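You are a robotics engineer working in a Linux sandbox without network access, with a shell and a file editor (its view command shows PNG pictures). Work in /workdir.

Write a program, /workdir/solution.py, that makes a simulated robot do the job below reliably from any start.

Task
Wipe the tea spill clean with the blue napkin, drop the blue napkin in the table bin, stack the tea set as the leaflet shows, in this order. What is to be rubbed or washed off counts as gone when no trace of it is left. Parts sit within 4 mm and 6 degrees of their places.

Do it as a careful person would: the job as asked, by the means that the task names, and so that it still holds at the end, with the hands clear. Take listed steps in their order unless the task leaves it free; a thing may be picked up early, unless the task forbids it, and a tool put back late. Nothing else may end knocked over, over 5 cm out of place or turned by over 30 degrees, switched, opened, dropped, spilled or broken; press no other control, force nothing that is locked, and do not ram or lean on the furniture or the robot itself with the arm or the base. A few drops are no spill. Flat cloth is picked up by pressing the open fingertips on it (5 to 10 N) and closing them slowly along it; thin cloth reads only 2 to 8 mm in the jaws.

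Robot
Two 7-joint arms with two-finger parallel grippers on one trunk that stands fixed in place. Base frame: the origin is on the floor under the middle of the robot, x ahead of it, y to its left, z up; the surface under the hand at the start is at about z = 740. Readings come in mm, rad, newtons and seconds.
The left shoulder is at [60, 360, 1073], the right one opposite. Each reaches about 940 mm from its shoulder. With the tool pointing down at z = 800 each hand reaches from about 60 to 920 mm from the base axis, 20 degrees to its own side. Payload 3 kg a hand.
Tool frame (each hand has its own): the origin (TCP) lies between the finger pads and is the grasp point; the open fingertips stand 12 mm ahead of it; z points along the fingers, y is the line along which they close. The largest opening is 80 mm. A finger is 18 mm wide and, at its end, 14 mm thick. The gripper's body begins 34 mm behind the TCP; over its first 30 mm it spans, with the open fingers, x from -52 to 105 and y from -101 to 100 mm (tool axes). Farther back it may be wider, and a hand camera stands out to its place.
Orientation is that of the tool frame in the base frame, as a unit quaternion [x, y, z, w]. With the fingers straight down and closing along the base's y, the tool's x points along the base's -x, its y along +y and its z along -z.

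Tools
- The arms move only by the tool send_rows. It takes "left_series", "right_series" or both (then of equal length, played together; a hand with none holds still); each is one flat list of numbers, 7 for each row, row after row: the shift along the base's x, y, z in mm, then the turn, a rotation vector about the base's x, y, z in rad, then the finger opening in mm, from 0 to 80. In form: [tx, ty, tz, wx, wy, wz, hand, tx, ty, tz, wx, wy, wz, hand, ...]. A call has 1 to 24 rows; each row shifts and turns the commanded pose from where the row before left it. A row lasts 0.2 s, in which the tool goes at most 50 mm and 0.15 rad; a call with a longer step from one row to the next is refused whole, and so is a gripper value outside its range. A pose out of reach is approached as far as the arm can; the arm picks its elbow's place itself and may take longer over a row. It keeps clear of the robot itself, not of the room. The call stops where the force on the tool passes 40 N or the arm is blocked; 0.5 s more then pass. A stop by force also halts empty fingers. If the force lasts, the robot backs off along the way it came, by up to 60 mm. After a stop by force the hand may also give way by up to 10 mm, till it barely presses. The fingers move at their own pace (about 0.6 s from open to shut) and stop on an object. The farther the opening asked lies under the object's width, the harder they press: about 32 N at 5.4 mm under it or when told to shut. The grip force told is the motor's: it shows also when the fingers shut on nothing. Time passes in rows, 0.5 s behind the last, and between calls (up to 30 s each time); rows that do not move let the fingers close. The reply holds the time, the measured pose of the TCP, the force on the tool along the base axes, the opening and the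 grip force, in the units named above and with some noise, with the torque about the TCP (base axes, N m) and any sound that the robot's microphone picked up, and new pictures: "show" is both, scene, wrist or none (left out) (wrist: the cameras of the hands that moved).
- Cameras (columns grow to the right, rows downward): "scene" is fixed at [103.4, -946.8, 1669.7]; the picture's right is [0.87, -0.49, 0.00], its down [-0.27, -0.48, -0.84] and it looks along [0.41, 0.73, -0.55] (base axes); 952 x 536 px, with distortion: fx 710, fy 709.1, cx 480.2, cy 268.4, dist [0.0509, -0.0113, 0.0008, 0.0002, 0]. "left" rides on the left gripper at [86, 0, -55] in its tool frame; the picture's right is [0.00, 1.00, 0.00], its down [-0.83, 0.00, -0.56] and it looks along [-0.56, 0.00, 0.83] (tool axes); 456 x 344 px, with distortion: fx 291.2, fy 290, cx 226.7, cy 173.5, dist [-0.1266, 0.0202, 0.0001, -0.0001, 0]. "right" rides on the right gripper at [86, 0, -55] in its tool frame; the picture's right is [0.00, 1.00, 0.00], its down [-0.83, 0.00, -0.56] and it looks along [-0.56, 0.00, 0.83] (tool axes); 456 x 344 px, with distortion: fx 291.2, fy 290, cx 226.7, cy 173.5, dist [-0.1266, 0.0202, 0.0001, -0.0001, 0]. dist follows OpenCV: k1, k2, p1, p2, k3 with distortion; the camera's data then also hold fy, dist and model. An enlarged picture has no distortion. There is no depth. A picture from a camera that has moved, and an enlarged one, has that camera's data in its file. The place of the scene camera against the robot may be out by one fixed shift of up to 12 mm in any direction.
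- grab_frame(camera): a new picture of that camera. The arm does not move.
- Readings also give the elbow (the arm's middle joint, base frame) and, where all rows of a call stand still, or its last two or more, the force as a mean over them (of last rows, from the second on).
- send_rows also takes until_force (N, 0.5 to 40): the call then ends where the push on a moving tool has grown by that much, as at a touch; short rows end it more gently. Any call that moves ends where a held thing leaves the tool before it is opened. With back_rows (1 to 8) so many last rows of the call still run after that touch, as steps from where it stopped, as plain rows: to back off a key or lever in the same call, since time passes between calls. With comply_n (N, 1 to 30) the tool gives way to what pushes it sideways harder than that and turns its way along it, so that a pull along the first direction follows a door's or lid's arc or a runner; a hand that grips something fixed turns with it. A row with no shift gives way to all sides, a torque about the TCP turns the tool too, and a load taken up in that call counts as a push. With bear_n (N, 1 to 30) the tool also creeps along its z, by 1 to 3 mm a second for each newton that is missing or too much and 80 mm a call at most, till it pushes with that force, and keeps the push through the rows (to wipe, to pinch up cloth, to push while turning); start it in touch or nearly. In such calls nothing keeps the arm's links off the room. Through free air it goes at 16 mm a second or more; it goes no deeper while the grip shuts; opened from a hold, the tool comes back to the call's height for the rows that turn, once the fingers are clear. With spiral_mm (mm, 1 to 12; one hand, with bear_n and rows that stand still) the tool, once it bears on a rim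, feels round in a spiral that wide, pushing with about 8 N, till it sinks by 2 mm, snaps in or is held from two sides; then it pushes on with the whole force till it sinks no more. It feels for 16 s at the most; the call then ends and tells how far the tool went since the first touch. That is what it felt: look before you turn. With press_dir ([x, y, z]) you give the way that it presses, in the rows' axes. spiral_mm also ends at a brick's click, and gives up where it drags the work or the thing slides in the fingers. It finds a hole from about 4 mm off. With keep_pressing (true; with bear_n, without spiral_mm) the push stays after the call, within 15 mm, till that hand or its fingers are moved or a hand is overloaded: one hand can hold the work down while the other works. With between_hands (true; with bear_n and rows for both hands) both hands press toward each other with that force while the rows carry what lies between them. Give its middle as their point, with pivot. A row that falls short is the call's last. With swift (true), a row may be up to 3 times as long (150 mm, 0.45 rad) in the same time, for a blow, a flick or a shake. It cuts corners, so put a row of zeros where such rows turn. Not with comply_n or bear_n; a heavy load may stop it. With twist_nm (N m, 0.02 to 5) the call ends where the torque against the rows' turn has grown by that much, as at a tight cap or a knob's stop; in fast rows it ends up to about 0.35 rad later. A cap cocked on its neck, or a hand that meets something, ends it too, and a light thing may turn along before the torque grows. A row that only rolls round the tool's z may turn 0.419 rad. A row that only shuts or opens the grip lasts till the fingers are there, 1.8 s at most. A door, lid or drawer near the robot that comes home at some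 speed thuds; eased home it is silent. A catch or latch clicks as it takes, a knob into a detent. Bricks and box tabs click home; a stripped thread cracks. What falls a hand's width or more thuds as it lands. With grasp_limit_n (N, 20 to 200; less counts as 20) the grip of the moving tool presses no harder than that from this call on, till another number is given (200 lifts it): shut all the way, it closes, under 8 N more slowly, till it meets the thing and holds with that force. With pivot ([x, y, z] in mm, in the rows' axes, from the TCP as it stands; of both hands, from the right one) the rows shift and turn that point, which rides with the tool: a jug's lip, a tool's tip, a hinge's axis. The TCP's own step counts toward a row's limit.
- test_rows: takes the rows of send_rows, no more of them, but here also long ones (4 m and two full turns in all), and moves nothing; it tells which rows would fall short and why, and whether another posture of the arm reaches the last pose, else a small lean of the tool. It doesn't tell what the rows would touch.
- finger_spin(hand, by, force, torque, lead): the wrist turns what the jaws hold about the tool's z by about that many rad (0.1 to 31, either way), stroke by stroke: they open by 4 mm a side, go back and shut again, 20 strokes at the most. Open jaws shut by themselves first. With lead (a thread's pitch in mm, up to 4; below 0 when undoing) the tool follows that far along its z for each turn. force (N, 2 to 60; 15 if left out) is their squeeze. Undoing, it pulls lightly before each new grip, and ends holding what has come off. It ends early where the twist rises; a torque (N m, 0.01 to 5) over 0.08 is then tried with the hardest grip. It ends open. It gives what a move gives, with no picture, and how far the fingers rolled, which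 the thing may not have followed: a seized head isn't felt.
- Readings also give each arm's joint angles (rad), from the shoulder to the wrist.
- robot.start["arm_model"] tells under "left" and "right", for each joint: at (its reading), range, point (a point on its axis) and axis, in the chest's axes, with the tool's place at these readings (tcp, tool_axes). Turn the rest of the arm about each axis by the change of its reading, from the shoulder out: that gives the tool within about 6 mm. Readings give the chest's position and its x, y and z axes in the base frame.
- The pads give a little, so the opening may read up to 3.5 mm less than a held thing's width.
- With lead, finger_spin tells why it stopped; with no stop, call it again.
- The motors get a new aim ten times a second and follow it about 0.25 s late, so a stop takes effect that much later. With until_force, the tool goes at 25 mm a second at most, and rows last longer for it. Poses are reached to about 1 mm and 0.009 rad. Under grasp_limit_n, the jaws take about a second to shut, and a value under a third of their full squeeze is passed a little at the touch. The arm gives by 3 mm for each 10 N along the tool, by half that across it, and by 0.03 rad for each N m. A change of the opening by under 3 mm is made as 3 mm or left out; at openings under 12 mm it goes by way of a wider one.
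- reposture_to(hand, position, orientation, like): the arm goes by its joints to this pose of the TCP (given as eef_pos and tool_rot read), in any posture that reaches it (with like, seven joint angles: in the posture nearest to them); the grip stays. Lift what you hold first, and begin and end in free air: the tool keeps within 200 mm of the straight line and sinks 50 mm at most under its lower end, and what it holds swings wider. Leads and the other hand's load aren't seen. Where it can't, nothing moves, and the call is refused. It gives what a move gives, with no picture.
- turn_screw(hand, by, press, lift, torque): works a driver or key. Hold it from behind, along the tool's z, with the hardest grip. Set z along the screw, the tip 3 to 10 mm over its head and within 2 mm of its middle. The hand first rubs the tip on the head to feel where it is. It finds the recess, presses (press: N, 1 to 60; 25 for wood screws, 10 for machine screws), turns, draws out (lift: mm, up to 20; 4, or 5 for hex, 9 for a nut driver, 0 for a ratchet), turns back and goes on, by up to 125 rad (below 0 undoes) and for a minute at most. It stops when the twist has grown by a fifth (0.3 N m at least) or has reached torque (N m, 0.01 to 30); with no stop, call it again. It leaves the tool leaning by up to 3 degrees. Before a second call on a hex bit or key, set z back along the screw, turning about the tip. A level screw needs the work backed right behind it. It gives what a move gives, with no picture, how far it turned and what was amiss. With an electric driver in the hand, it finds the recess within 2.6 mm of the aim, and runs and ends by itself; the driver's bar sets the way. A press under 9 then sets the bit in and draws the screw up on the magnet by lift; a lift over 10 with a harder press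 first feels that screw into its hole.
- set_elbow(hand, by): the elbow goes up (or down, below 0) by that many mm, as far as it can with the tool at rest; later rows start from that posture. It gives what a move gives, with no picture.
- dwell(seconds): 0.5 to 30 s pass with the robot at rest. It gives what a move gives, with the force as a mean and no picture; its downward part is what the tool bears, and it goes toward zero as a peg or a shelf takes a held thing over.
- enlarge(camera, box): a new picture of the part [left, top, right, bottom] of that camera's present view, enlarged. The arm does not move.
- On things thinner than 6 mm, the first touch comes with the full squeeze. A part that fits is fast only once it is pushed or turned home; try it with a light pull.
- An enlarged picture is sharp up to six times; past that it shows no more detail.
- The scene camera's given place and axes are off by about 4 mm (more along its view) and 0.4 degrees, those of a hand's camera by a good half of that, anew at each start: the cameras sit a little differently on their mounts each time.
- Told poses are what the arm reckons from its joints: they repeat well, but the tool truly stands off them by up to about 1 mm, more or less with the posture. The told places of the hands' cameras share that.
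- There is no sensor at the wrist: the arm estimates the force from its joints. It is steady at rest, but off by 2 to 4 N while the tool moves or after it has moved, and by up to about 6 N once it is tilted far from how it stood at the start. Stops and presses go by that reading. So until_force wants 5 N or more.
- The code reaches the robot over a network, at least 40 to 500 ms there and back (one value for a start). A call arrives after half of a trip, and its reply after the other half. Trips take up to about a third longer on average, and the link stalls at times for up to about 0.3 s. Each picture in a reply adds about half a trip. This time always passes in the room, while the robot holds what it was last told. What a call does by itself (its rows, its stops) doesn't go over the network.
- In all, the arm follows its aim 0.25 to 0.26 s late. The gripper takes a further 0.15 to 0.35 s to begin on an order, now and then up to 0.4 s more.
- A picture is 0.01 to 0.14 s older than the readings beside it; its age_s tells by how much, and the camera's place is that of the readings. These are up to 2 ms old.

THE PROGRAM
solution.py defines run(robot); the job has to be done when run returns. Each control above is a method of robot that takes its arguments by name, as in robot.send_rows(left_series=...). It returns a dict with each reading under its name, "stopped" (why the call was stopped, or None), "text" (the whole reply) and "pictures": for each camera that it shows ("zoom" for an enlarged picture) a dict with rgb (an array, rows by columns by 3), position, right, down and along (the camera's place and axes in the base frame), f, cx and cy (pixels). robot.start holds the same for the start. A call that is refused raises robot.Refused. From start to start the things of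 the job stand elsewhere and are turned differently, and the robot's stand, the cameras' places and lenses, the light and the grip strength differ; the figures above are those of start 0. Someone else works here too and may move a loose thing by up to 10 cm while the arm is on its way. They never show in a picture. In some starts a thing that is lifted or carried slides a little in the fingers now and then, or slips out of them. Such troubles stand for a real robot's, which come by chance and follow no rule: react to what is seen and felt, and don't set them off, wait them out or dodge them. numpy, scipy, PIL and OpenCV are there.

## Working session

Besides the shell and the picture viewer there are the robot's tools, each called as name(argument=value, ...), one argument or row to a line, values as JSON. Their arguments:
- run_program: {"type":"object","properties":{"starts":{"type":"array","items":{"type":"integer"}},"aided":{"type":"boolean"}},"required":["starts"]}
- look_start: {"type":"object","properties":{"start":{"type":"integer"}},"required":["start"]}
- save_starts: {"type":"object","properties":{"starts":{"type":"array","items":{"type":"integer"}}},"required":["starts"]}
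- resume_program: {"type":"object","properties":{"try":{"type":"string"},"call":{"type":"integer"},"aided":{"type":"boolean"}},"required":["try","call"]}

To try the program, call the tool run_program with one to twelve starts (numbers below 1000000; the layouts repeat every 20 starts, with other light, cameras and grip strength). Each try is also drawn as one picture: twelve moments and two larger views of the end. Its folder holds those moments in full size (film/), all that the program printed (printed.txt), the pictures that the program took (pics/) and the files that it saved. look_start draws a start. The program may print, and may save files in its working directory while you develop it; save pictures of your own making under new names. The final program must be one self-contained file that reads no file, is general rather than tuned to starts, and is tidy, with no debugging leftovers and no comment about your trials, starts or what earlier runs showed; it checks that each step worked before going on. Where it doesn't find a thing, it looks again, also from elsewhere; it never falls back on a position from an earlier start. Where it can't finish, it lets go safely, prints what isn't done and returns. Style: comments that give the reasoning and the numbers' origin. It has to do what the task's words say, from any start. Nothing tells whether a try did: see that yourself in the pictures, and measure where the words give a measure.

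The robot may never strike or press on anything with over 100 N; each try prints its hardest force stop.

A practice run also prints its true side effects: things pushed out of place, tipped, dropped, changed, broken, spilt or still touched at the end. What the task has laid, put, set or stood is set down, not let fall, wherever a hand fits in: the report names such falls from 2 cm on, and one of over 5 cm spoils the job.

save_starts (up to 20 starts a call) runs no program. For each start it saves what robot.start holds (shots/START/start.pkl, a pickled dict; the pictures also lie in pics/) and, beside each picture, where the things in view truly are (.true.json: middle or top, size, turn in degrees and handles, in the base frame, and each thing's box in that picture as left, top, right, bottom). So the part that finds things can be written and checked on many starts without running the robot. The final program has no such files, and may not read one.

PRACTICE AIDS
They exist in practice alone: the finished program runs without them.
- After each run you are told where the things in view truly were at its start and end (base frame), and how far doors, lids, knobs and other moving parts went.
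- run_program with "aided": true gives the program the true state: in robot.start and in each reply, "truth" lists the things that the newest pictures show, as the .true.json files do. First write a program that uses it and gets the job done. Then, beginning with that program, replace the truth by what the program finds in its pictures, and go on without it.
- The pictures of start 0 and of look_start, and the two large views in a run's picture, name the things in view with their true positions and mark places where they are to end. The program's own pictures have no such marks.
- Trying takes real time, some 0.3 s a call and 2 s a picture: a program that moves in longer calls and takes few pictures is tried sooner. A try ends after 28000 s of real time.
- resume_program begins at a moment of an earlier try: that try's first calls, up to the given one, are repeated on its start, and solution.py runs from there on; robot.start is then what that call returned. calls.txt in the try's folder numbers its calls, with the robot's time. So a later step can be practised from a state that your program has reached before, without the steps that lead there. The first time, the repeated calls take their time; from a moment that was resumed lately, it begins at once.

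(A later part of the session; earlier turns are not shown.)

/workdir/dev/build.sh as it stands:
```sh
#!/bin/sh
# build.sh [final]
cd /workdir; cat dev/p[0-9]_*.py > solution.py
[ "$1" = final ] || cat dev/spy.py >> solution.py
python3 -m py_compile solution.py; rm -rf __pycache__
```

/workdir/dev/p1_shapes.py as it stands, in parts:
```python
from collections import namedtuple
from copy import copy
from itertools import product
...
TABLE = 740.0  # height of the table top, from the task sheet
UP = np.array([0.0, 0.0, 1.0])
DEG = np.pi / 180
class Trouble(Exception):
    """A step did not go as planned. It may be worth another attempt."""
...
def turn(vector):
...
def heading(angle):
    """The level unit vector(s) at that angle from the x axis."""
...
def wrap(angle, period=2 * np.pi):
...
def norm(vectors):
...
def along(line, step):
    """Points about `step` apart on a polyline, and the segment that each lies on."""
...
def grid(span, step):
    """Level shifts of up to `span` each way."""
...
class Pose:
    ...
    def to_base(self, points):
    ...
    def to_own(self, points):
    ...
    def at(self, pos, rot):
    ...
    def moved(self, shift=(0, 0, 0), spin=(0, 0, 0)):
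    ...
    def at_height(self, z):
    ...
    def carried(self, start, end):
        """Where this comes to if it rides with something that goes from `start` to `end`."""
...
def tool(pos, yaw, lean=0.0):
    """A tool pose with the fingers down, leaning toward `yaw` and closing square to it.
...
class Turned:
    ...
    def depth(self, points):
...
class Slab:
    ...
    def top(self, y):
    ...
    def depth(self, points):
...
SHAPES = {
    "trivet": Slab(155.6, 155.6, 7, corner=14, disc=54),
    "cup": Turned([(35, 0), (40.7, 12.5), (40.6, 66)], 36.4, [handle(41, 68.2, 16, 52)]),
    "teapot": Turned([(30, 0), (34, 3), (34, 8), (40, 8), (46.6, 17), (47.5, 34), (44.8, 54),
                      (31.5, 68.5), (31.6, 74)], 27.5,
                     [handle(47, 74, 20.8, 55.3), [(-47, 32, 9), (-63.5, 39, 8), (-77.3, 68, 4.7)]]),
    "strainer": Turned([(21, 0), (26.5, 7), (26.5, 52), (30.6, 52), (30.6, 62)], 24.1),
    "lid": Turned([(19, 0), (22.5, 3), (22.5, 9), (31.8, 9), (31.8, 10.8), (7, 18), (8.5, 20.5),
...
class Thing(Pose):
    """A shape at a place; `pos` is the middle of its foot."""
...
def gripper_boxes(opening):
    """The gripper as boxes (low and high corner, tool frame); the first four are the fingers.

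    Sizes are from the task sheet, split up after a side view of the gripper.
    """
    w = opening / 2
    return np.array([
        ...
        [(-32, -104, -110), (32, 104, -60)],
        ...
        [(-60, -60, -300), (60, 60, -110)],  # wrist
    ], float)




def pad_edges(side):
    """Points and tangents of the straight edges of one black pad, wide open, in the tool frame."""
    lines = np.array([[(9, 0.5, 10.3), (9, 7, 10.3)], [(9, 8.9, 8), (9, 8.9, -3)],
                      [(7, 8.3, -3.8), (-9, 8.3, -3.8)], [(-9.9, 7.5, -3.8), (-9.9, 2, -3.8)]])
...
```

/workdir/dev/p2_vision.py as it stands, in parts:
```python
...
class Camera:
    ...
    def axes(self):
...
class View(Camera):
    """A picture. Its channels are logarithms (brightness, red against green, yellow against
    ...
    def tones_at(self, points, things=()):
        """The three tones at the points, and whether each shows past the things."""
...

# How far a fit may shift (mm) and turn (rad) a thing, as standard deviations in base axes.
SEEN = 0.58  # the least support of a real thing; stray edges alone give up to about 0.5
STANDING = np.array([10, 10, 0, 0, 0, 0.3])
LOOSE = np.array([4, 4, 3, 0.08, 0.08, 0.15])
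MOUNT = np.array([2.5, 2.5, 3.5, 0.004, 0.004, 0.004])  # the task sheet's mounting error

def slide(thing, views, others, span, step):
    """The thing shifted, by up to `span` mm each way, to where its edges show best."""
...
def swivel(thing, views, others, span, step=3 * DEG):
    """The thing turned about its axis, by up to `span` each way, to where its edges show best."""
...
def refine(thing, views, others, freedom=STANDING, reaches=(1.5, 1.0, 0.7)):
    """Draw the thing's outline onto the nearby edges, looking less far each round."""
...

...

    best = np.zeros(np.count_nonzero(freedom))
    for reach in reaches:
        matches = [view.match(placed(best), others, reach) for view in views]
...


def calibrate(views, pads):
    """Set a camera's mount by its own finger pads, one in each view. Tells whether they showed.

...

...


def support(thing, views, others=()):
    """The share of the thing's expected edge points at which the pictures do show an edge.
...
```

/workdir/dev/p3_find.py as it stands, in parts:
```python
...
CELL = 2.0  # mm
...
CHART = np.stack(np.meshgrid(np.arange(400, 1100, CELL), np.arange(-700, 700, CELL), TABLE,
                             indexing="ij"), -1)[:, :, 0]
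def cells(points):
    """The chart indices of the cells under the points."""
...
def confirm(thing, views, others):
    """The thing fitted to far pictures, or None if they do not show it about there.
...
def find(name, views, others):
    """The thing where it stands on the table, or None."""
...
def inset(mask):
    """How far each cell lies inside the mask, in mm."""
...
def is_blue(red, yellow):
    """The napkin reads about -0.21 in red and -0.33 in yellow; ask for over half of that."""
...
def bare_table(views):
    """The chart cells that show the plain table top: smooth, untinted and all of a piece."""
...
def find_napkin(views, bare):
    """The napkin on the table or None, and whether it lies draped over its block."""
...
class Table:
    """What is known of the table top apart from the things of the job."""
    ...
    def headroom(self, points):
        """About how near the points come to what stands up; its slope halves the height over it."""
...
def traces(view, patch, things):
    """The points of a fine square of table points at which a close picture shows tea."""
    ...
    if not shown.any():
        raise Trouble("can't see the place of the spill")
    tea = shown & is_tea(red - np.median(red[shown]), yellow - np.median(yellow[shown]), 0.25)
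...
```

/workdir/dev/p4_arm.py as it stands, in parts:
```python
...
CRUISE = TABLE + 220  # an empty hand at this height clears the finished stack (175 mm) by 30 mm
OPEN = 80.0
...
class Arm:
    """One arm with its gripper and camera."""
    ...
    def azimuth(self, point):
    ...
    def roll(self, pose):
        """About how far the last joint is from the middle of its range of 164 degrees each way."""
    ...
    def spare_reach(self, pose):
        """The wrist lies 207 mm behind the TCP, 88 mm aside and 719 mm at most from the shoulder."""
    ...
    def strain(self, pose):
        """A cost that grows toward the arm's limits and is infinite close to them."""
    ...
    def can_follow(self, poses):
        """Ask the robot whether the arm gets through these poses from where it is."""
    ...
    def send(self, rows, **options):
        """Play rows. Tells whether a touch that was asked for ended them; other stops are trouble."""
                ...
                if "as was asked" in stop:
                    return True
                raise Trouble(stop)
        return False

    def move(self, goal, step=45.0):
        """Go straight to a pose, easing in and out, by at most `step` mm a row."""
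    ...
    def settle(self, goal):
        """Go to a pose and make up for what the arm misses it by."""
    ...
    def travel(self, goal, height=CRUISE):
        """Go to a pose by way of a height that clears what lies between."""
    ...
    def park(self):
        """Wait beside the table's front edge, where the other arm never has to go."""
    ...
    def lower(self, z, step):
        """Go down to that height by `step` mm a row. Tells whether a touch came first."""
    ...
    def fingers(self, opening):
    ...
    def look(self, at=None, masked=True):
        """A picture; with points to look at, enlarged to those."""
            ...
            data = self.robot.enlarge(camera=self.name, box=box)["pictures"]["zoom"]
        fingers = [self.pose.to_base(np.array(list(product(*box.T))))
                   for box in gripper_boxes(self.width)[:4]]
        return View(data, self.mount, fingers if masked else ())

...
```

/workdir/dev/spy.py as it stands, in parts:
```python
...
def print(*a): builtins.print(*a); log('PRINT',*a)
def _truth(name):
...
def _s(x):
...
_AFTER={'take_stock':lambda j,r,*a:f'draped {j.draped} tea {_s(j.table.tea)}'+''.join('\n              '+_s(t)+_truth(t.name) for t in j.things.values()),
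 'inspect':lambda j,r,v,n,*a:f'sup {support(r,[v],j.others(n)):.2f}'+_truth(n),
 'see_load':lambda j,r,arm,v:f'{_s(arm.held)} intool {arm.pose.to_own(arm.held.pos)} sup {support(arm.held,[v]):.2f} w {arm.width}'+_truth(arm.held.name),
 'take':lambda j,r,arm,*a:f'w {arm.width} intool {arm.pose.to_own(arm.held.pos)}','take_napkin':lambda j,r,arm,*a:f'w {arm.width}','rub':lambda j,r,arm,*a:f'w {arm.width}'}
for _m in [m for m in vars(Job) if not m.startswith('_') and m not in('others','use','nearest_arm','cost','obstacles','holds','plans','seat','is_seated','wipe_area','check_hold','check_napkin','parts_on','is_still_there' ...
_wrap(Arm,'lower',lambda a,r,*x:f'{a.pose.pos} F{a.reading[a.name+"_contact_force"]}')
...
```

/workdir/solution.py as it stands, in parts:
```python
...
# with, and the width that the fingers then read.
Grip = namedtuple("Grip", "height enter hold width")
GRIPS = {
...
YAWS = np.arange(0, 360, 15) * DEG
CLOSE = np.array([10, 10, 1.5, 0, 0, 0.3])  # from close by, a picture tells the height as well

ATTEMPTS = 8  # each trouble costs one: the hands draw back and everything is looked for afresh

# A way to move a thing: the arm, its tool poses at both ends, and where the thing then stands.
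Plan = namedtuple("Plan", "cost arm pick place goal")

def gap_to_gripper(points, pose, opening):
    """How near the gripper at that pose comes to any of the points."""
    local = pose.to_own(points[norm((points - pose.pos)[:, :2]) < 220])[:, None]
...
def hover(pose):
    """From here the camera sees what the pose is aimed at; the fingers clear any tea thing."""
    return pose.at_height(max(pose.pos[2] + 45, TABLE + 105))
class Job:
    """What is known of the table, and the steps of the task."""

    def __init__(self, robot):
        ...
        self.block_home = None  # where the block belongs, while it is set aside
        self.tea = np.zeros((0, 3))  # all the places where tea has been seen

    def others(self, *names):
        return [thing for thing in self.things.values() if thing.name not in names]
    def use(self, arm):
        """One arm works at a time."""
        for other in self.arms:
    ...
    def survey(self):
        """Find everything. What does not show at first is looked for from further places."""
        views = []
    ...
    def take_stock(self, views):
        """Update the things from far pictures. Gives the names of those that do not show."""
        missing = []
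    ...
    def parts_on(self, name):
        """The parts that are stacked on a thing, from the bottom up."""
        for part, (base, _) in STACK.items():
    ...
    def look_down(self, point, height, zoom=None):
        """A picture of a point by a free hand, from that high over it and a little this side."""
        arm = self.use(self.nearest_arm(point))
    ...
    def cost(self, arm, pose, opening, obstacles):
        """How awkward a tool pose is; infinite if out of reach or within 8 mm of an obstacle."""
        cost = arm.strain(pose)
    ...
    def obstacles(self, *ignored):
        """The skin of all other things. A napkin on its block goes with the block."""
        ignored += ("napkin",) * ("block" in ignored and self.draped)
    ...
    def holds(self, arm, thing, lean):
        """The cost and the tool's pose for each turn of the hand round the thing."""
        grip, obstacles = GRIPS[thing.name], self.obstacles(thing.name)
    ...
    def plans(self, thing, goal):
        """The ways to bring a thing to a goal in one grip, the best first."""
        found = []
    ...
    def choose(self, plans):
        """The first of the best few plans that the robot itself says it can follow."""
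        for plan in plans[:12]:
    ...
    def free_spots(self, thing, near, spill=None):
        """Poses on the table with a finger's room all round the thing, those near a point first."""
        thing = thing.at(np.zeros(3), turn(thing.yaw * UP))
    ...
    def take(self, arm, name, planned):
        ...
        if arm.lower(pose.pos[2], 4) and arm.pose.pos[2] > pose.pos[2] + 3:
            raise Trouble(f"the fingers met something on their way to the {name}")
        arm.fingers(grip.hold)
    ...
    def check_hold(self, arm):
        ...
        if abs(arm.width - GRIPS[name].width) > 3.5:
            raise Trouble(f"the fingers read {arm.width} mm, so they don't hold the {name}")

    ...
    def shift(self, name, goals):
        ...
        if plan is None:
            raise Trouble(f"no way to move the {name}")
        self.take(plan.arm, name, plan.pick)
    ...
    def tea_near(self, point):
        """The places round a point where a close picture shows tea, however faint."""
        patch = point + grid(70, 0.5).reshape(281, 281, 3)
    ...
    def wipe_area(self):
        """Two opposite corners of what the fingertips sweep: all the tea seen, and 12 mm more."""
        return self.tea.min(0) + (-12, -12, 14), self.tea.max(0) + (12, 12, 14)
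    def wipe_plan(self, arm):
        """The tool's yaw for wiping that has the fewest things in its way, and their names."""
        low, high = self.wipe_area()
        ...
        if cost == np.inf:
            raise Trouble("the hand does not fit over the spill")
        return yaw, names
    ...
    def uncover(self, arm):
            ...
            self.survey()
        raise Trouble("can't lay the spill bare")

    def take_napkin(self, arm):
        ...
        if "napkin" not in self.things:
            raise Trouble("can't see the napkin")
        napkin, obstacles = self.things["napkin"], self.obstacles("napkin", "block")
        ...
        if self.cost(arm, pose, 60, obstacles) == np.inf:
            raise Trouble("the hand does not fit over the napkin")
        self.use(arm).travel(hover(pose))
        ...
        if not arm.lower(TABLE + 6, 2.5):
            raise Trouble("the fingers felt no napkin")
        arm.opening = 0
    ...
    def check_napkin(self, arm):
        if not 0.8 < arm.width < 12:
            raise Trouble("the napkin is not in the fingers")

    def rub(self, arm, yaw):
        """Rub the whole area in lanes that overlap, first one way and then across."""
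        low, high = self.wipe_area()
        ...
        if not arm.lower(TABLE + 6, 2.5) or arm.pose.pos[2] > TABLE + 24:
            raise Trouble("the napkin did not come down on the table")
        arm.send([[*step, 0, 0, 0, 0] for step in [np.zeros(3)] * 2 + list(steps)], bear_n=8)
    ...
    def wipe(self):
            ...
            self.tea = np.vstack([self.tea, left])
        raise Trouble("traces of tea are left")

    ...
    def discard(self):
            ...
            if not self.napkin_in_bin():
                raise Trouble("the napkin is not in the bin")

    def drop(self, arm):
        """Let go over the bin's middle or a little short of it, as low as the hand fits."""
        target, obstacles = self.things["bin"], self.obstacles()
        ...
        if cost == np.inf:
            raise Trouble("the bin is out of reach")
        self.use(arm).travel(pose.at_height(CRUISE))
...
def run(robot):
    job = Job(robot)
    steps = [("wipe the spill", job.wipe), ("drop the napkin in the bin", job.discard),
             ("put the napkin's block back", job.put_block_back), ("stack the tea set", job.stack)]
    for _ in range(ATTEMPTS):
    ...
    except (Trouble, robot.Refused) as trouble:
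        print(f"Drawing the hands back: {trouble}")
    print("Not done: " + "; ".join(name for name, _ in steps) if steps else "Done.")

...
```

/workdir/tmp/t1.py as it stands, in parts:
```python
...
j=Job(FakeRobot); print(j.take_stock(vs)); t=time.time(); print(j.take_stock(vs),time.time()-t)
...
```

```bash
cd /workdir; cp dev/p5_job.py tmp/p5_old.py; cat > dev/p5_job.py <<'E'
# ------------------------------------------------------------------ the job

# How each thing is held: the TCP's height over its foot, the openings to come in and to hold
# with, and the width that the fingers then read.
Grip = namedtuple("Grip", "height enter hold width")
GRIPS = {
    # The vessels are held by fingers spread in the mouth, which centres them and keeps them level;
    # outside they are too wide or too sloped. Only the straight fingertips go in. 3 mm past the
    # wall press with about 10 N, far over their weight; much more and they jump when let go.
    "cup": Grip(65, 28, 43, 41.5),
    "teapot": Grip(73, 14, 27, 25.5),
    "strainer": Grip(61, 6, 17.5, 15.5),
    "lid": Grip(31.5, 44, 0, 16.5),  # by its knob
    "block": Grip(17, OPEN, 0, 46),  # across its width, with or without the napkin on it
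}
# The leaflet: each part, what it sits on, and how high its foot is over the foot of that.
STACK = {"cup": ("trivet", 7), "teapot": ("cup", 57), "strainer": ("teapot", 22),
         "lid": ("strainer", 53.5)}
LEANS = np.arange(-21, 29, 7) * DEG  # leaning outward adds 3.5 mm of reach a degree
YAWS = np.arange(0, 360, 15) * DEG
SLIDE = 13.0  # the depth of the grips: a load that slides further is lost
ATTEMPTS = 6  # for each step; after a trouble the hands draw back and all is looked for afresh

# A way to move a thing: the arm, its tool poses at both ends, and where the thing then stands.
Plan = namedtuple("Plan", "cost arm pick place goal")


def gap_to_gripper(points, pose, opening):
    """How near the gripper at that pose comes to any of the points."""
    local = pose.to_own(points[norm((points - pose.pos)[:, :2]) < 220])[:, None]
    low, high = gripper_boxes(opening).transpose(1, 0, 2)
    return norm(local - np.clip(local, low, high)).min(initial=100)


def hover(pose):
    """From here the camera sees what the pose is aimed at; the fingers clear any tea thing."""
    return pose.at_height(max(pose.pos[2] + 45, TABLE + 105))


class Job:
    """What is known of the table, and the steps of the task."""

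    def __init__(self, robot):
        self.arms = [Arm(robot, "left"), Arm(robot, "right")]
        self.things = {}  # where each was last seen standing
        self.table = None
        self.draped = False  # whether the napkin lies on its block
        self.block_home = None  # where the block belongs, once it has been moved
        self.tea = np.zeros((0, 3))  # all the places where tea has been seen

    def others(self, *names):
        """The things but for those named; one that is carried counts where it is now."""
        held = {arm.held.name: arm.held for arm in self.arms if arm.load}
        return [held.get(name, thing) for name, thing in self.things.items() if name not in names]

    def parts_on(self, name):
        """The parts that are stacked on a thing, from the bottom up."""
        for part, (base, height) in STACK.items():
            if base == name and {part, base} <= set(self.things):
                if norm(self.things[part].pos - self.things[base].pos - height * UP) < 25:
                    return [part, *self.parts_on(part)]
        return []

    def use(self, arm):
        """One arm works at a time."""
        for other in self.arms:
            if other is not arm:
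                other.park()
        return arm

    def nearest_arm(self, point):
        free = [arm for arm in self.arms if arm.load is None]
        return min(free, key=lambda arm: norm(point - arm.shoulder))

    # ---- looking

    def survey(self):
        """Find everything. What does not show at first is looked for from further places."""
        views = []
        for stations in ([(570, 100, 0), (570, 320, 0)],
                         [(680, 40, -40), (700, 300, 0), (600, 480, 15)]):
            for arm, (x, y, yaw) in product(self.arms, stations):
                pose = tool((x, y * arm.side, TABLE + 340), yaw * arm.side * DEG, -5 * DEG)
                self.use(arm).travel(pose)
                if not arm.calibrated:
                    arm.calibrate()
                views.append(arm.look())
            missing = self.take_stock(views)
            missing += [arm.name + " finger pads" for arm in self.arms if not arm.calibrated]
            if not missing:
                return
        raise Trouble("can't see the " + ", ".join(missing))

    def take_stock(self, views):
        """Update the things from far pictures. Gives the names of those that do not show."""
        needed = ["bin", "trivet", *STACK]
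        for name in needed:
            self.locate(name, views)
        bare = bare_table(views)
        napkin, self.draped = find_napkin(views, bare)
        self.things.pop("napkin", None)
        if self.draped:
            self.things["block"] = Thing("block", napkin.pos, napkin.rot)
        else:
            self.locate("block", views)
        if napkin:
            self.things["napkin"] = napkin
        self.table = Table(views, bare, self.others())
        return [name for name in needed if name not in self.things]

    def locate(self, name, views):
        """Keep what closer looks have told, if the thing or a part on it still shows there."""
        for part in [name, *self.parts_on(name)]:
            known = self.things.get(part)
            seen = known and confirm(known, views, self.others(part))
            if seen and norm(seen.skin - known.skin).max() < 7:  # far pictures err by 5 mm
                return
        self.things.pop(name, None)
        thing, trivet = find(name, views, self.others()), self.things.get("trivet")
        if thing and trivet and trivet.shape.depth(trivet.to_own(thing.pos + 3 * UP)) > 0:
            thing = thing.moved(trivet.shape.height * UP)
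        if not thing and trivet and name in STACK and STACK[name][0] in self.things:
            thing = confirm(self.seat(name), views, self.others())  # it may have dropped in
        if thing:
            self.things[name] = thing

    def look_down(self, point, height, zoom=None):
        """A picture of a point by a free hand, from that high over it and a little this side."""
        arm = self.use(self.nearest_arm(point))
        yaw = arm.azimuth(point)
        poses = [tool(point + height * UP - back * heading(yaw), yaw) for back in range(0, 600, 20)]
        arm.travel(next(pose for pose in poses if arm.spare_reach(pose) > 20))
        return arm.look(zoom)

    def measure(self, view, name, span=8):
        """Correct a thing's pose by a close picture. Tells whether it shows within `span` mm."""
        thing, others = self.things[name], self.others(name)
        thing = swivel(slide(thing, [view], others, span, 0.7), [view], others, 15 * DEG, 1.5 * DEG)
        thing = refine(thing, [view], others, CLOSE)
        if support(thing, [view], others) < SEEN:
            return False
        self.things[name] = thing
        if name == "napkin":
            self.things["block"] = Thing("block", thing.pos, thing.rot)
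        return True

    def inspect(self, view, name):
        if not self.measure(view, name):
            raise Trouble(f"the {name} is not where it should be")
        return self.things[name]

    # ---- planning

    def obstacles(self, *ignored):
        """The skin of all other things. A napkin on its block goes with the block."""
        if "block" in ignored and self.draped:
            ignored += ("napkin",)
        return np.vstack([thing.skin for thing in self.others(*ignored)])

    def cost(self, arm, pose, opening, obstacles):
        """How awkward a tool pose is; infinite if out of reach or within 8 mm of an obstacle."""
        cost = arm.strain(pose)
        if cost == np.inf or arm.spare_reach(pose.at_height(CRUISE + 20)) < 5:
            return np.inf
        gap = min(gap_to_gripper(obstacles, pose, opening),
                  self.table.headroom(np.vstack(gripper_corners(pose, opening))))
        return cost + max(0, 30 - gap) / 8 if gap > 8 else np.inf

    def holds(self, arm, thing, lean):
        """The cost and the tool's pose for each turn of the hand round the thing."""
        grip, obstacles = GRIPS[thing.name], self.obstacles(thing.name)
        point = thing.pos + (grip.height + 9 * abs(np.sin(lean))) * UP  # the tips' corners dip
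        turns = YAWS[::12] if thing.name == "block" else YAWS
        poses = [tool(point, thing.yaw + yaw, lean) for yaw in turns]
        opening = max(grip.enter, grip.width)
        return [(self.cost(arm, pose, opening, obstacles), pose) for pose in poses]

    def plans(self, thing, goal):
        """The ways to bring a thing to a goal in one grip, the best first."""
        found = []
        pairs = zip if thing.shape.period else product  # a round thing may end turned any way
        for arm, lean in product(self.arms, LEANS):
            for (a, pick), (b, place) in pairs(*(self.holds(arm, t, lean) for t in (thing, goal))):
                if a + b < np.inf:
                    spin = abs(arm.roll(place) - arm.roll(pick))
                    cost = a + b + 0.2 * spin + (lean / (9 * DEG)) ** 2
                    found.append(Plan(cost, arm, pick, place, thing.carried(pick, place)))
        return sorted(found, key=lambda plan: plan.cost)

    def choose(self, plans):
        """The first of the best few plans that the robot itself says it can follow."""
        for plan in plans[:12]:
            pick, place = plan.pick.at_height(CRUISE), plan.place.at_height(CRUISE)
            if self.use(plan.arm).can_follow([pick, plan.pick, pick, place, plan.place, place]):
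                return plan
        return None

    def free_spots(self, thing, near, spill=None):
        """Poses on the table with a finger's room all round the thing, those near a point first."""
        thing = thing.at(np.zeros(3), turn(thing.yaw * UP))
        outline = thing.to_base(SHAPES["napkin" if thing.name == "block" else thing.name].skin)
        vacant = np.ones(CHART.shape[:2], bool)
        vacant[cells(self.obstacles(thing.name))] = False
        room = np.minimum(self.table.room + 10, inset(vacant))
        if spill is not None:  # beyond the sweep of the palm, or for low things of the napkin
            room = np.minimum(room, norm(CHART - spill) - (120 if thing.shape.height > 40 else 60))
        spots = CHART[::10, ::10].reshape(-1, 3)
        spots = spots[room[cells(spots[:, None] + outline)].min(1) > 25]
        effort = norm(spots - near) + spots[:, 0] / 2  # the table's front is the easiest to reach
        return [thing.moved(spot) for spot in spots[np.argsort(effort)]]

    # ---- moving things

    def take(self, arm, name, planned):
        """Look once more and grip the thing as planned."""
        grip, before = GRIPS[name], self.things[name]
        arm.travel(hover(planned))
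        self.inspect(arm.look(), "napkin" if name == "block" and self.draped else name)
        pose = planned.carried(before, self.things[name])
        arm.fingers(grip.enter)
        arm.settle(pose.moved(28 * UP))
        if arm.lower(pose.pos[2], 4) and arm.pose.pos[2] > pose.pos[2] + 3:
            raise Trouble(f"the fingers met something on their way to the {name}")
        arm.fingers(grip.hold)
        thing, across = self.things[name], arm.pose.rot[:, 1]  # the fingers centre it that way
        arm.load = thing.moved((arm.pose.pos - thing.pos) @ across * across * (1, 1, 0)), arm.pose
        self.check_hold(arm)

    def check_hold(self, arm):
        name = arm.held.name
        if abs(arm.width - GRIPS[name].width) > 3.5:
            raise Trouble(f"the fingers read {arm.width} mm, so they don't hold the {name}")

    def see_load(self, arm):
        """Check that the load is still in the fingers. Gives how far it has slid down in them."""
        self.check_hold(arm)
        if arm.held.name == "block":  # hidden under the napkin; its width tells that it is held
            return 0
        views, held = [arm.look()], arm.held
        fits = [refine(slide(held.moved(-sunk * UP), views, (), 2.5, 0.5), views, (), HELD)
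                for sunk in np.linspace(0, SLIDE, 7)]
        shares = [support(fit, views) for fit in fits]
        if max(shares) < 0.45:  # less than for a standing thing, since the hand shades it
            raise Trouble(f"the {held.name} does not show in the fingers")
        if max(shares) > shares[0] + 0.08:  # short of that, the grip itself tells the place best
            arm.load = fits[np.argmax(shares)], arm.pose
        return held.pos[2] - arm.held.pos[2]

    def clearance(self, arm, start, end):
        """The TCP's height at which the load clears all between two places, even if it slides."""
        held, obstacles = arm.held, self.obstacles(arm.held.name)
        aside = cKDTree(np.linspace(start, end, 50)[:, :2]).query(obstacles[:, :2])[0]
        # No load reaches further out than 80 mm; the hand does 130 mm, from 34 mm over the TCP.
        under_load, under_hand = (obstacles[aside < r, 2].max(initial=TABLE) for r in (90, 150))
        return max(under_load + SLIDE + 7 + arm.pose.pos[2] - held.pos[2], under_hand)

    def lift(self, arm, goal):
        arm.move(arm.pose.at_height(self.clearance(arm, arm.held.pos, goal.pos)))
        if self.see_load(arm) > SLIDE / 2:
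            raise Trouble(f"the {arm.held.name} has slid too far in the fingers to be carried")

    def set_down(self, arm, goal):
        """Carry the load to the goal, lower it by feel and let go."""
        pose = arm.pose.carried(arm.held, goal)
        over = self.clearance(arm, goal.pos, goal.pos)
        arm.travel(pose.at_height(over), self.clearance(arm, arm.held.pos, goal.pos))
        for _ in range(3):
            if goal.pos[2] > TABLE + 4:
                self.see_load(arm)
                pose = arm.pose.carried(arm.held, goal)
                arm.settle(pose.at_height(over))
            # The stop comes 0.25 s late, so the last bit goes slowly. 1 mm too deep is a 3 N push.
            arm.lower(pose.pos[2] + 8, 3) or arm.lower(pose.pos[2] - 1, 1.5)
            # An early touch on the table means that the load has slid; elsewhere it may be a rim.
            if arm.pose.pos[2] - pose.pos[2] < (4 if goal.pos[2] > TABLE + 4 else SLIDE):
                self.things[goal.name] = goal
                self.let_go(arm)
                return
            arm.move(pose.at_height(over), 15)
        raise Trouble(f"the {goal.name} does not go down into its place")

    def let_go(self, arm):
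        grip, arm.load = GRIPS.get(arm.held.name), None
        arm.fingers(grip.enter if grip else OPEN)
        arm.move(hover(arm.pose), 15)
        arm.fingers(OPEN)

    def shift(self, name, goals):
        """Move a thing to the first of the goals on the table that an arm can bring it to."""
        thing = self.things[name]
        plan = next(filter(None, (self.choose(self.plans(thing, goal)) for goal in goals)), None)
        if plan is None:
            raise Trouble(f"no way to move the {name}")
        self.take(plan.arm, name, plan.pick)
        self.lift(plan.arm, plan.goal)
        self.set_down(plan.arm, plan.goal)
        return plan.arm

    # ---- step 1: the spill

    def tea_near(self, point):
        """The places round a point where a close picture shows tea, however faint."""
        patch = point + grid(70, 0.5).reshape(281, 281, 3)
        view = self.look_down(point, 220, patch[::40, ::40].reshape(-1, 3))
        return traces(view, patch, self.others())

    def wipe_area(self):
        """Two opposite corners of what the fingertips sweep: all the tea seen, and 12 mm more."""
        return self.tea.min(0) + (-12, -12, 14), self.tea.max(0) + (12, 12, 14)

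    def wipe_plan(self, arm):
        """The tool's yaw for wiping that has the fewest things in its way, and their names."""
        low, high = self.wipe_area()
        places = [low + (high - low) * (a, b, 0) for a, b in product((0, 0.5, 1), repeat=2)]
        options = []
        for yaw in YAWS:
            poses = [tool(place, yaw) for place in places]
            names = {thing.name for thing in self.others("bin", "trivet")
                     if norm((thing.skin - np.clip(thing.skin, low, high))[:, :2]).min() < 25
                     or min(gap_to_gripper(thing.skin, pose, 3) for pose in poses) < 12}
            obstacles = self.obstacles(*names, "trivet")
            cost = max(self.cost(arm, pose, 3, obstacles) for pose in poses)
            if "napkin" in names and self.draped:
                names.add("block")
            names = [name for name in GRIPS if name in names]
            options.append((cost + 10 * len(names), yaw, names))
        cost, yaw, names = min(options)
        if cost == np.inf:
            raise Trouble("the hand does not fit over the spill")
        return yaw, names

    def set_aside(self, name, spill):
        thing = self.things[name]
        if name == "block" and self.block_home is None:
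            self.block_home = thing
        self.shift(name, self.free_spots(thing, thing.pos, spill))

    def uncover(self, arm):
        """Find the whole spill and clear what stands on or near it. Gives the yaw to wipe with."""
        # If no tea shows, something stands on it; those with the widest feet are looked under first.
        suspects = [name for name in ("cup", "block", "teapot") if name in self.things]
        for _ in range(8):
            hint = self.tea if len(self.tea) else self.table.tea
            if len(hint):
                self.tea = np.vstack([self.tea, self.tea_near(hint.mean(0))])
            if len(self.tea):
                yaw, names = self.wipe_plan(arm)
                if not names:
                    return yaw
                self.set_aside(names[0], self.tea.mean(0))
            elif suspects:
                name = suspects.pop(0)
                self.set_aside(name, self.things[name].pos)
            self.survey()
        raise Trouble("can't lay the spill bare")

    def take_napkin(self, arm):
        """Pinch the napkin up by its middle, as the task sheet tells."""
        if "napkin" not in self.things:
            raise Trouble("can't see the napkin")
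        napkin, obstacles = self.things["napkin"], self.obstacles("napkin", "block")
        options = []
        for yaw in YAWS:
            # A wide pinch makes the deeper fold, but on the block both tips must bear on its top.
            opening = min(60, 32 / max(abs(np.cos(yaw)), 0.1)) if self.draped else 45
            pose = tool(napkin.pos + (36 if self.draped else 14) * UP, napkin.yaw + yaw)
            options.append((self.cost(arm, pose, opening, obstacles) - opening / 10, opening, pose))
        cost, opening, pose = min(options, key=lambda option: option[0])
        if cost == np.inf:
            raise Trouble("the hand does not fit over the napkin")
        self.use(arm).travel(hover(pose))
        if self.draped:
            pose = pose.carried(napkin, self.inspect(arm.look(), "napkin"))
        arm.fingers(opening)
        arm.settle(pose.at_height(TABLE + 55))
        if not arm.lower(TABLE + 6, 2.5):
            raise Trouble("the fingers felt no napkin")
        arm.opening = 0
        arm.send([[0] * 6 + [opening * share] for share in np.clip(np.arange(7, -2, -1) / 6, 0, 1)],
                 bear_n=7)
        self.check_napkin(arm)
        arm.load, self.draped = (self.things.pop("napkin"), arm.pose), False
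        arm.move(hover(arm.pose), 15)
        self.check_napkin(arm)

    def check_napkin(self, arm):
        if not 0.8 < arm.width < 12:  # the task sheet gives 2 to 8 mm
            arm.load = None
            raise Trouble("the napkin is not in the fingers")

    def rub(self, arm, yaw):
        """Rub the whole area in lanes that overlap, first one way and then across."""
        low, high = self.wipe_area()
        path = []
        for lanes in (1, 0):
            shares = np.linspace(0, 1, int((high - low)[lanes] / 12) + 2)  # a tip is 18 mm wide
            ends = [(share, (k + end) % 2) for k, share in enumerate(shares) for end in (0, 1)]
            path += [low + (high - low) * ((b, a, 0) if lanes else (a, b, 0)) for a, b in ends]
        steps = np.diff(along(np.array(path), 14)[0], axis=0)
        self.use(arm).travel(hover(tool(path[0], yaw)))
        self.check_napkin(arm)
        if arm.lower(TABLE + 26, 5) or not arm.lower(TABLE + 6, 2.5):
            raise Trouble("the napkin did not come down on the table")
        arm.send([[*step, 0, 0, 0, 0] for step in [np.zeros(3)] * 2 + list(steps)], bear_n=8)
        arm.move(hover(arm.pose), 15)
        self.check_napkin(arm)

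    def wipe(self):
        arm = self.nearest_arm(self.things["bin"].pos)
        yaw = self.uncover(arm)
        self.take_napkin(arm)
        for _ in range(4):
            self.rub(arm, yaw)
            left = self.tea_near(self.tea.mean(0))
            if not len(left):
                return
            self.tea = np.vstack([self.tea, left])
        raise Trouble("traces of tea are left")

    # ---- step 2: the bin

    def discard(self):
        arm = next((arm for arm in self.arms if arm.load), None)
        if arm is None and not self.napkin_in_bin():
            arm = self.nearest_arm(self.things["bin"].pos)
            self.take_napkin(arm)
        if arm:
            self.drop(arm)
            if not self.napkin_in_bin():
                raise Trouble("the napkin is not in the bin")

    def drop(self, arm):
        """Let go over the bin's middle or a little short of it, as low as the hand fits."""
        target, obstacles = self.things["bin"], self.obstacles()
        outward = heading(arm.azimuth(target.pos))
        options = []
        for yaw, lean, short, z in product(YAWS, range(0, 36, 7), (0, 10, 20), (105, 120, 135)):
            pose = tool(target.pos - short * outward + z * UP, yaw, lean * DEG)
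            cost = self.cost(arm, pose, OPEN, obstacles) + lean / 20 + short / 10 + z / 30
            options.append((cost, pose))
        cost, pose = min(options, key=lambda option: option[0])
        if cost == np.inf:
            raise Trouble("the bin is out of reach")
        self.use(arm).travel(pose.at_height(CRUISE))
        self.check_napkin(arm)
        arm.move(pose, 15)
        self.let_go(arm)

    def napkin_in_bin(self):
        view = self.look_down(self.things["bin"].pos, 300)
        target = self.inspect(view, "bin")
        square = grid(target.shape.radius, CELL)
        mouth = square[norm(square) < target.shape.radius] + target.shape.height * UP
        _, red, yellow, _ = view.tones_at(target.to_base(mouth))
        return is_blue(red, yellow).sum() * CELL ** 2 > 500  # a tenth of it, as it lies folded

    def block_is_home(self):
        """Within half of what the task allows. A turn of 15 degrees moves its corners by 12 mm."""
        if "block" not in self.things:
            raise Trouble("can't see the block")
        block, home = self.things["block"], self.block_home
        # It looks the same after half a turn, but it has never been turned that far.
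        turned = wrap(block.yaw - home.yaw, np.pi)
        self.things["block"] = block.at(block.pos, turn(turned * UP) @ home.rot)
        return norm(block.pos - home.pos) < 25 and abs(turned) < 15 * DEG

    def put_block_back(self):
        if self.block_home and not self.block_is_home():
            arm = self.shift("block", [self.block_home])
            self.inspect(arm.look(), "block")

    # ---- step 3: the tea set

    def seat(self, name):
        """Where a part belongs: centred, with its handle over the middle of the trivet's right side.

        Each part has 1 mm of play or more in the one below. That goes toward the trivet's middle,
        so that offsets do not add up.
        """
        base, trivet = self.things[STACK[name][0]], self.things["trivet"]
        inward = (trivet.pos - base.pos) * (1, 1, 0)
        place = base.pos + inward / max(norm(inward), 1) + STACK[name][1] * UP
        return Thing(name, place, turn((wrap(trivet.yaw, np.pi / 2) - np.pi / 2) * UP))

    def misfit(self, name):
        """How far a part is from its place, as a share of the task's 4 mm and 6 degrees."""
        thing, seat = self.things[name], self.seat(name)
        turned = abs(wrap(thing.yaw - seat.yaw)) if thing.shape.period else 0
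        off_centre = norm((thing.pos - self.things["trivet"].pos)[:2])
        return max(norm(thing.pos - seat.pos) / 4, off_centre / 4, turned / (6 * DEG))

    def review(self, arm):
        """Measure the top of the stack and whatever shows under it, all in one picture."""
        view = arm.look()
        *lower, top = "trivet", *self.parts_on("trivet")
        self.inspect(view, top)
        for name in reversed(lower):
            self.measure(view, name, 4)

    def next_part(self):
        """The lowest part that is not in its place. The one on top is put right twice for less
        than that, since the cameras may err by a quarter of the margin."""
        for name in STACK:
            final = self.parts_on(name) or self.placings[name] > 2
            if self.misfit(name) > (1 if final else 0.75):
                return name
        return None

    def hand_over(self, name):
        """Set a part down between the arms, where one grip can bring it on to its seat."""
        thing, seat = self.things[name], self.seat(name)
        spots = self.free_spots(thing, (600, 0, TABLE))[:20]
        self.shift(name, (goal for spot, spin in product(spots, (0, 1.5, -1.5))
                          if self.plans(goal := spot.moved(spin=spin * UP), seat)))

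    def stack_part(self, name):
        plan = self.choose(self.plans(self.things[name], self.seat(name)))
        if plan is None:
            self.hand_over(name)
            return
        # The seat is measured with the hand as it will be when it sets the part down, so that
        # the arm's own error, which depends on its posture, drops out.
        arm = plan.arm
        arm.travel(hover(plan.place))
        self.review(arm)
        if self.next_part() == name:
            seat = self.seat(name)
            goal = seat if seat.shape.period else seat.at(seat.pos, plan.goal.rot)
            self.take(arm, name, plan.pick)
            self.lift(arm, goal)
            self.set_down(arm, goal)
            self.placings[name] += 1
            self.review(arm)

    def stack(self):
        for _ in range(20):
            name = self.next_part()
            if name is None:
                return
            # What sits on a misplaced part comes off first. So does a misplaced teapot itself:
            # it hides the cup, which may have turned with it.
            in_the_way = self.parts_on("cup" if name == "teapot" else name)
            if in_the_way:
                self.hand_over(in_the_way[-1])
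            else:
                self.stack_part(name)
        raise Trouble("a part does not stay in its place")

    # ---- when something goes wrong

    def put_down(self, arm):
        """Put the load back where it stood, or the napkin on a free part of the table."""
        if arm.held.name in GRIPS:
            self.check_hold(arm)
            self.set_down(arm, self.things[arm.held.name])
        elif spots := self.free_spots(arm.load[0], self.tea.mean(0)):
            arm.travel(hover(tool(spots[0].pos, arm.azimuth(spots[0].pos))))
            arm.lower(TABLE + 25, 4)

    def make_safe(self):
        """Empty the hands and draw them up."""
        for arm in self.arms:
            if arm.load:
                with suppress(Trouble):
                    self.put_down(self.use(arm))
            if arm.load:
                self.let_go(arm)
            if arm.pose.pos[2] < CRUISE:
                arm.move(arm.pose.at_height(CRUISE), 20)
            if arm.opening < OPEN:
                arm.fingers(OPEN)


def attempt(job, aim, step, errors):
    """Try a step till it works, from a fresh look after each trouble. Tells whether it did."""
    for count in range(ATTEMPTS):
        try:
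            if count or job.table is None:
                job.make_safe()
                job.survey()
            step()
            return True
        except errors as trouble:
            print(f"Trying to {aim}: {trouble}")
    return False


def run(robot):
    job, errors = Job(robot), (Trouble, robot.Refused)
    steps = [("wipe the spill", job.wipe), ("drop the napkin in the bin", job.discard),
             ("put the napkin's block back", job.put_block_back), ("stack the tea set", job.stack)]
    while steps and attempt(job, *steps[0], errors):
        steps.pop(0)
    try:
        job.make_safe()
        for arm in job.arms:
            arm.park()
    except errors as trouble:
        print(f"Drawing the hands back: {trouble}")
    print("Not done: " + "; ".join(aim for aim, _ in steps) if steps else "Done.")
E
python3 - <<'E'
def edit(p,pairs):
    s=open(p).read()
    for a,b in pairs:
        assert a in s,(p,a); s=s.replace(a,b,1)
    open(p,'w').write(s)
open('/workdir/dev/ed.py','w').write('''def edit(p,pairs):
    import glob
    p=glob.glob('/workdir/dev/'+p+'*')[0]; s=open(p).read()
    for x in pairs:
        if len(x)==2:
            assert x[0] in s,(p,x[0]); s=s.replace(x[0],x[1],1)
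        else:
            i=s.index(x[0]); j=s.index(x[1],i+1); s=s[:i]+x[2]+s[j:]
    open(p,'w').write(s)
''')
edit('dev/p5_job.py',[('''has been seen
''','''has been seen
        self.placings = Counter()  # how often each part has been set on the stack
''')])
edit('dev/p1_shapes.py',[('from collections import namedtuple\n','from collections import Counter, namedtuple\nfrom contextlib import suppress\n'),
('''    ], float)



''','''    ], float)


def gripper_corners(pose, opening):
    """The corners of each of those boxes, in the base frame."""
    return [pose.to_base(np.array(list(product(*box.T)))) for box in gripper_boxes(opening)]

''')])
edit('dev/p2_vision.py',[('''# How far a fit may shift (mm) and turn (rad) a thing, as standard deviations in base axes.
SEEN = 0.58  # the least support of a real thing; stray edges alone give up to about 0.5
''','''SEEN = 0.58  # the least support of a real thing; stray edges alone give up to about 0.5
# How far a fit may shift (mm) and turn (rad) a thing, as standard deviations in base axes.
'''),('LOOSE = np.array([4, 4, 3, 0.08, 0.08, 0.15])\n','CLOSE = np.array([10, 10, 1.5, 0, 0, 0.3])  # from close by, a picture tells the height as well\nHELD = np.array([1, 1, 1, 0.01, 0.01, 0.03])\n'),
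('''    best = np.zeros(np.count_nonzero(freedom))
''','''    freedom = freedom * (1, 1, 1, 1, 1, thing.shape.period > 0)
    best = np.zeros(np.count_nonzero(freedom))
''')])
edit('dev/p4_arm.py',[('''        fingers = [self.pose.to_base(np.array(list(product(*box.T))))
                   for box in gripper_boxes(self.width)[:4]]
        return View(data, self.mount, fingers if masked else ())''','''        return View(data, self.mount, gripper_corners(self.pose, self.width)[:4] if masked else ())'''),
('''                    return True
                raise''','''                    return True
                if "left the tool" in stop:
                    self.load = None
                raise''')])
edit('dev/spy.py',[(""" 'inspect':lambda j,r,v,n,*a:f'sup {support(r,[v],j.others(n)):.2f}'+_truth(n),
 'see_load':lambda j,r,arm,v:f'{_s(arm.held)} intool {arm.pose.to_own(arm.held.pos)} sup {support(arm.held,[v]):.2f} w {arm.width}'+_truth(arm.held.name),""",""" 'measure':lambda j,r,v,n,*a:f'{_s(j.things[n])} sup {support(j.things[n],[v],j.others(n)):.2f}'+_truth(n),
 'next_part':lambda j,r:str([round(float(j.misfit(n)),2) for n in STACK]),
 'see_load':lambda j,r,arm:f'#{_n[0]-1} {_s(arm.held)} w {arm.width}'+_truth(arm.held.name),"""),
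("'is_still_there')","'inspect','locate','misfit','clearance')")])
E
echo 4 > dev/attempts; dev/build.sh; python3 tmp/t1.py | tail -4
```

```text
cup 79 (np.float64(1.5361464002484466), 'left', 'cup[771.  133.6 747. ] y-86.4 t0.0', np.float64(0.0)) 0.3264615535736084
teapot 59 (np.float64(1.187791355896123), 'left', 'teapot[771.  133.6 804. ] y-86.4 t0.0', np.float64(0.0)) 0.2667558193206787
strainer 65 (np.float64(13.22937397403579), 'right', 'strainer[771.  133.6 826. ] y18.6 t0.0', np.float64(27.999999999999968)) 0.16580915451049805
lid 2413 (np.float64(2.381993501258428), 'left', 'lid[771.  133.6 879.5] y18.6 t0.0', np.float64(0.0)) 0.3441133499145508
```

```bash
cd /workdir; python3 - <<'E'
exec(open('dev/ed.py').read())
edit('p5',[('''            arm.load = None
            raise Trouble("the napkin is not''','''            arm.load = None
            arm.fingers(OPEN)
            raise Trouble("the napkin is not'''),
('def plans(self, thing, goal):','def plans(self, thing, goal, worst=np.inf):'),
('''                if a + b < np.inf:
                    spin = abs(arm.roll(place) - arm.roll(pick))
                    cost = a + b + 0.2 * spin + (lean / (9 * DEG)) ** 2
''','''                if (cost := a + b + (lean / (9 * DEG)) ** 2) < worst:
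                    cost += 0.2 * abs(arm.roll(place) - arm.roll(pick))
'''),
('spin * UP), seat)))','spin * UP), seat, AWKWARD)))'),
('self.plans(self.things[name], self.seat(name))','self.plans(self.things[name], self.seat(name), AWKWARD)'),
('SLIDE = 13.0','AWKWARD = 9.0  # a move that costs more, as one with the greatest lean does, is split in two\nSLIDE = 13.0')])
E
dev/build.sh
```

```text
(no output)
```

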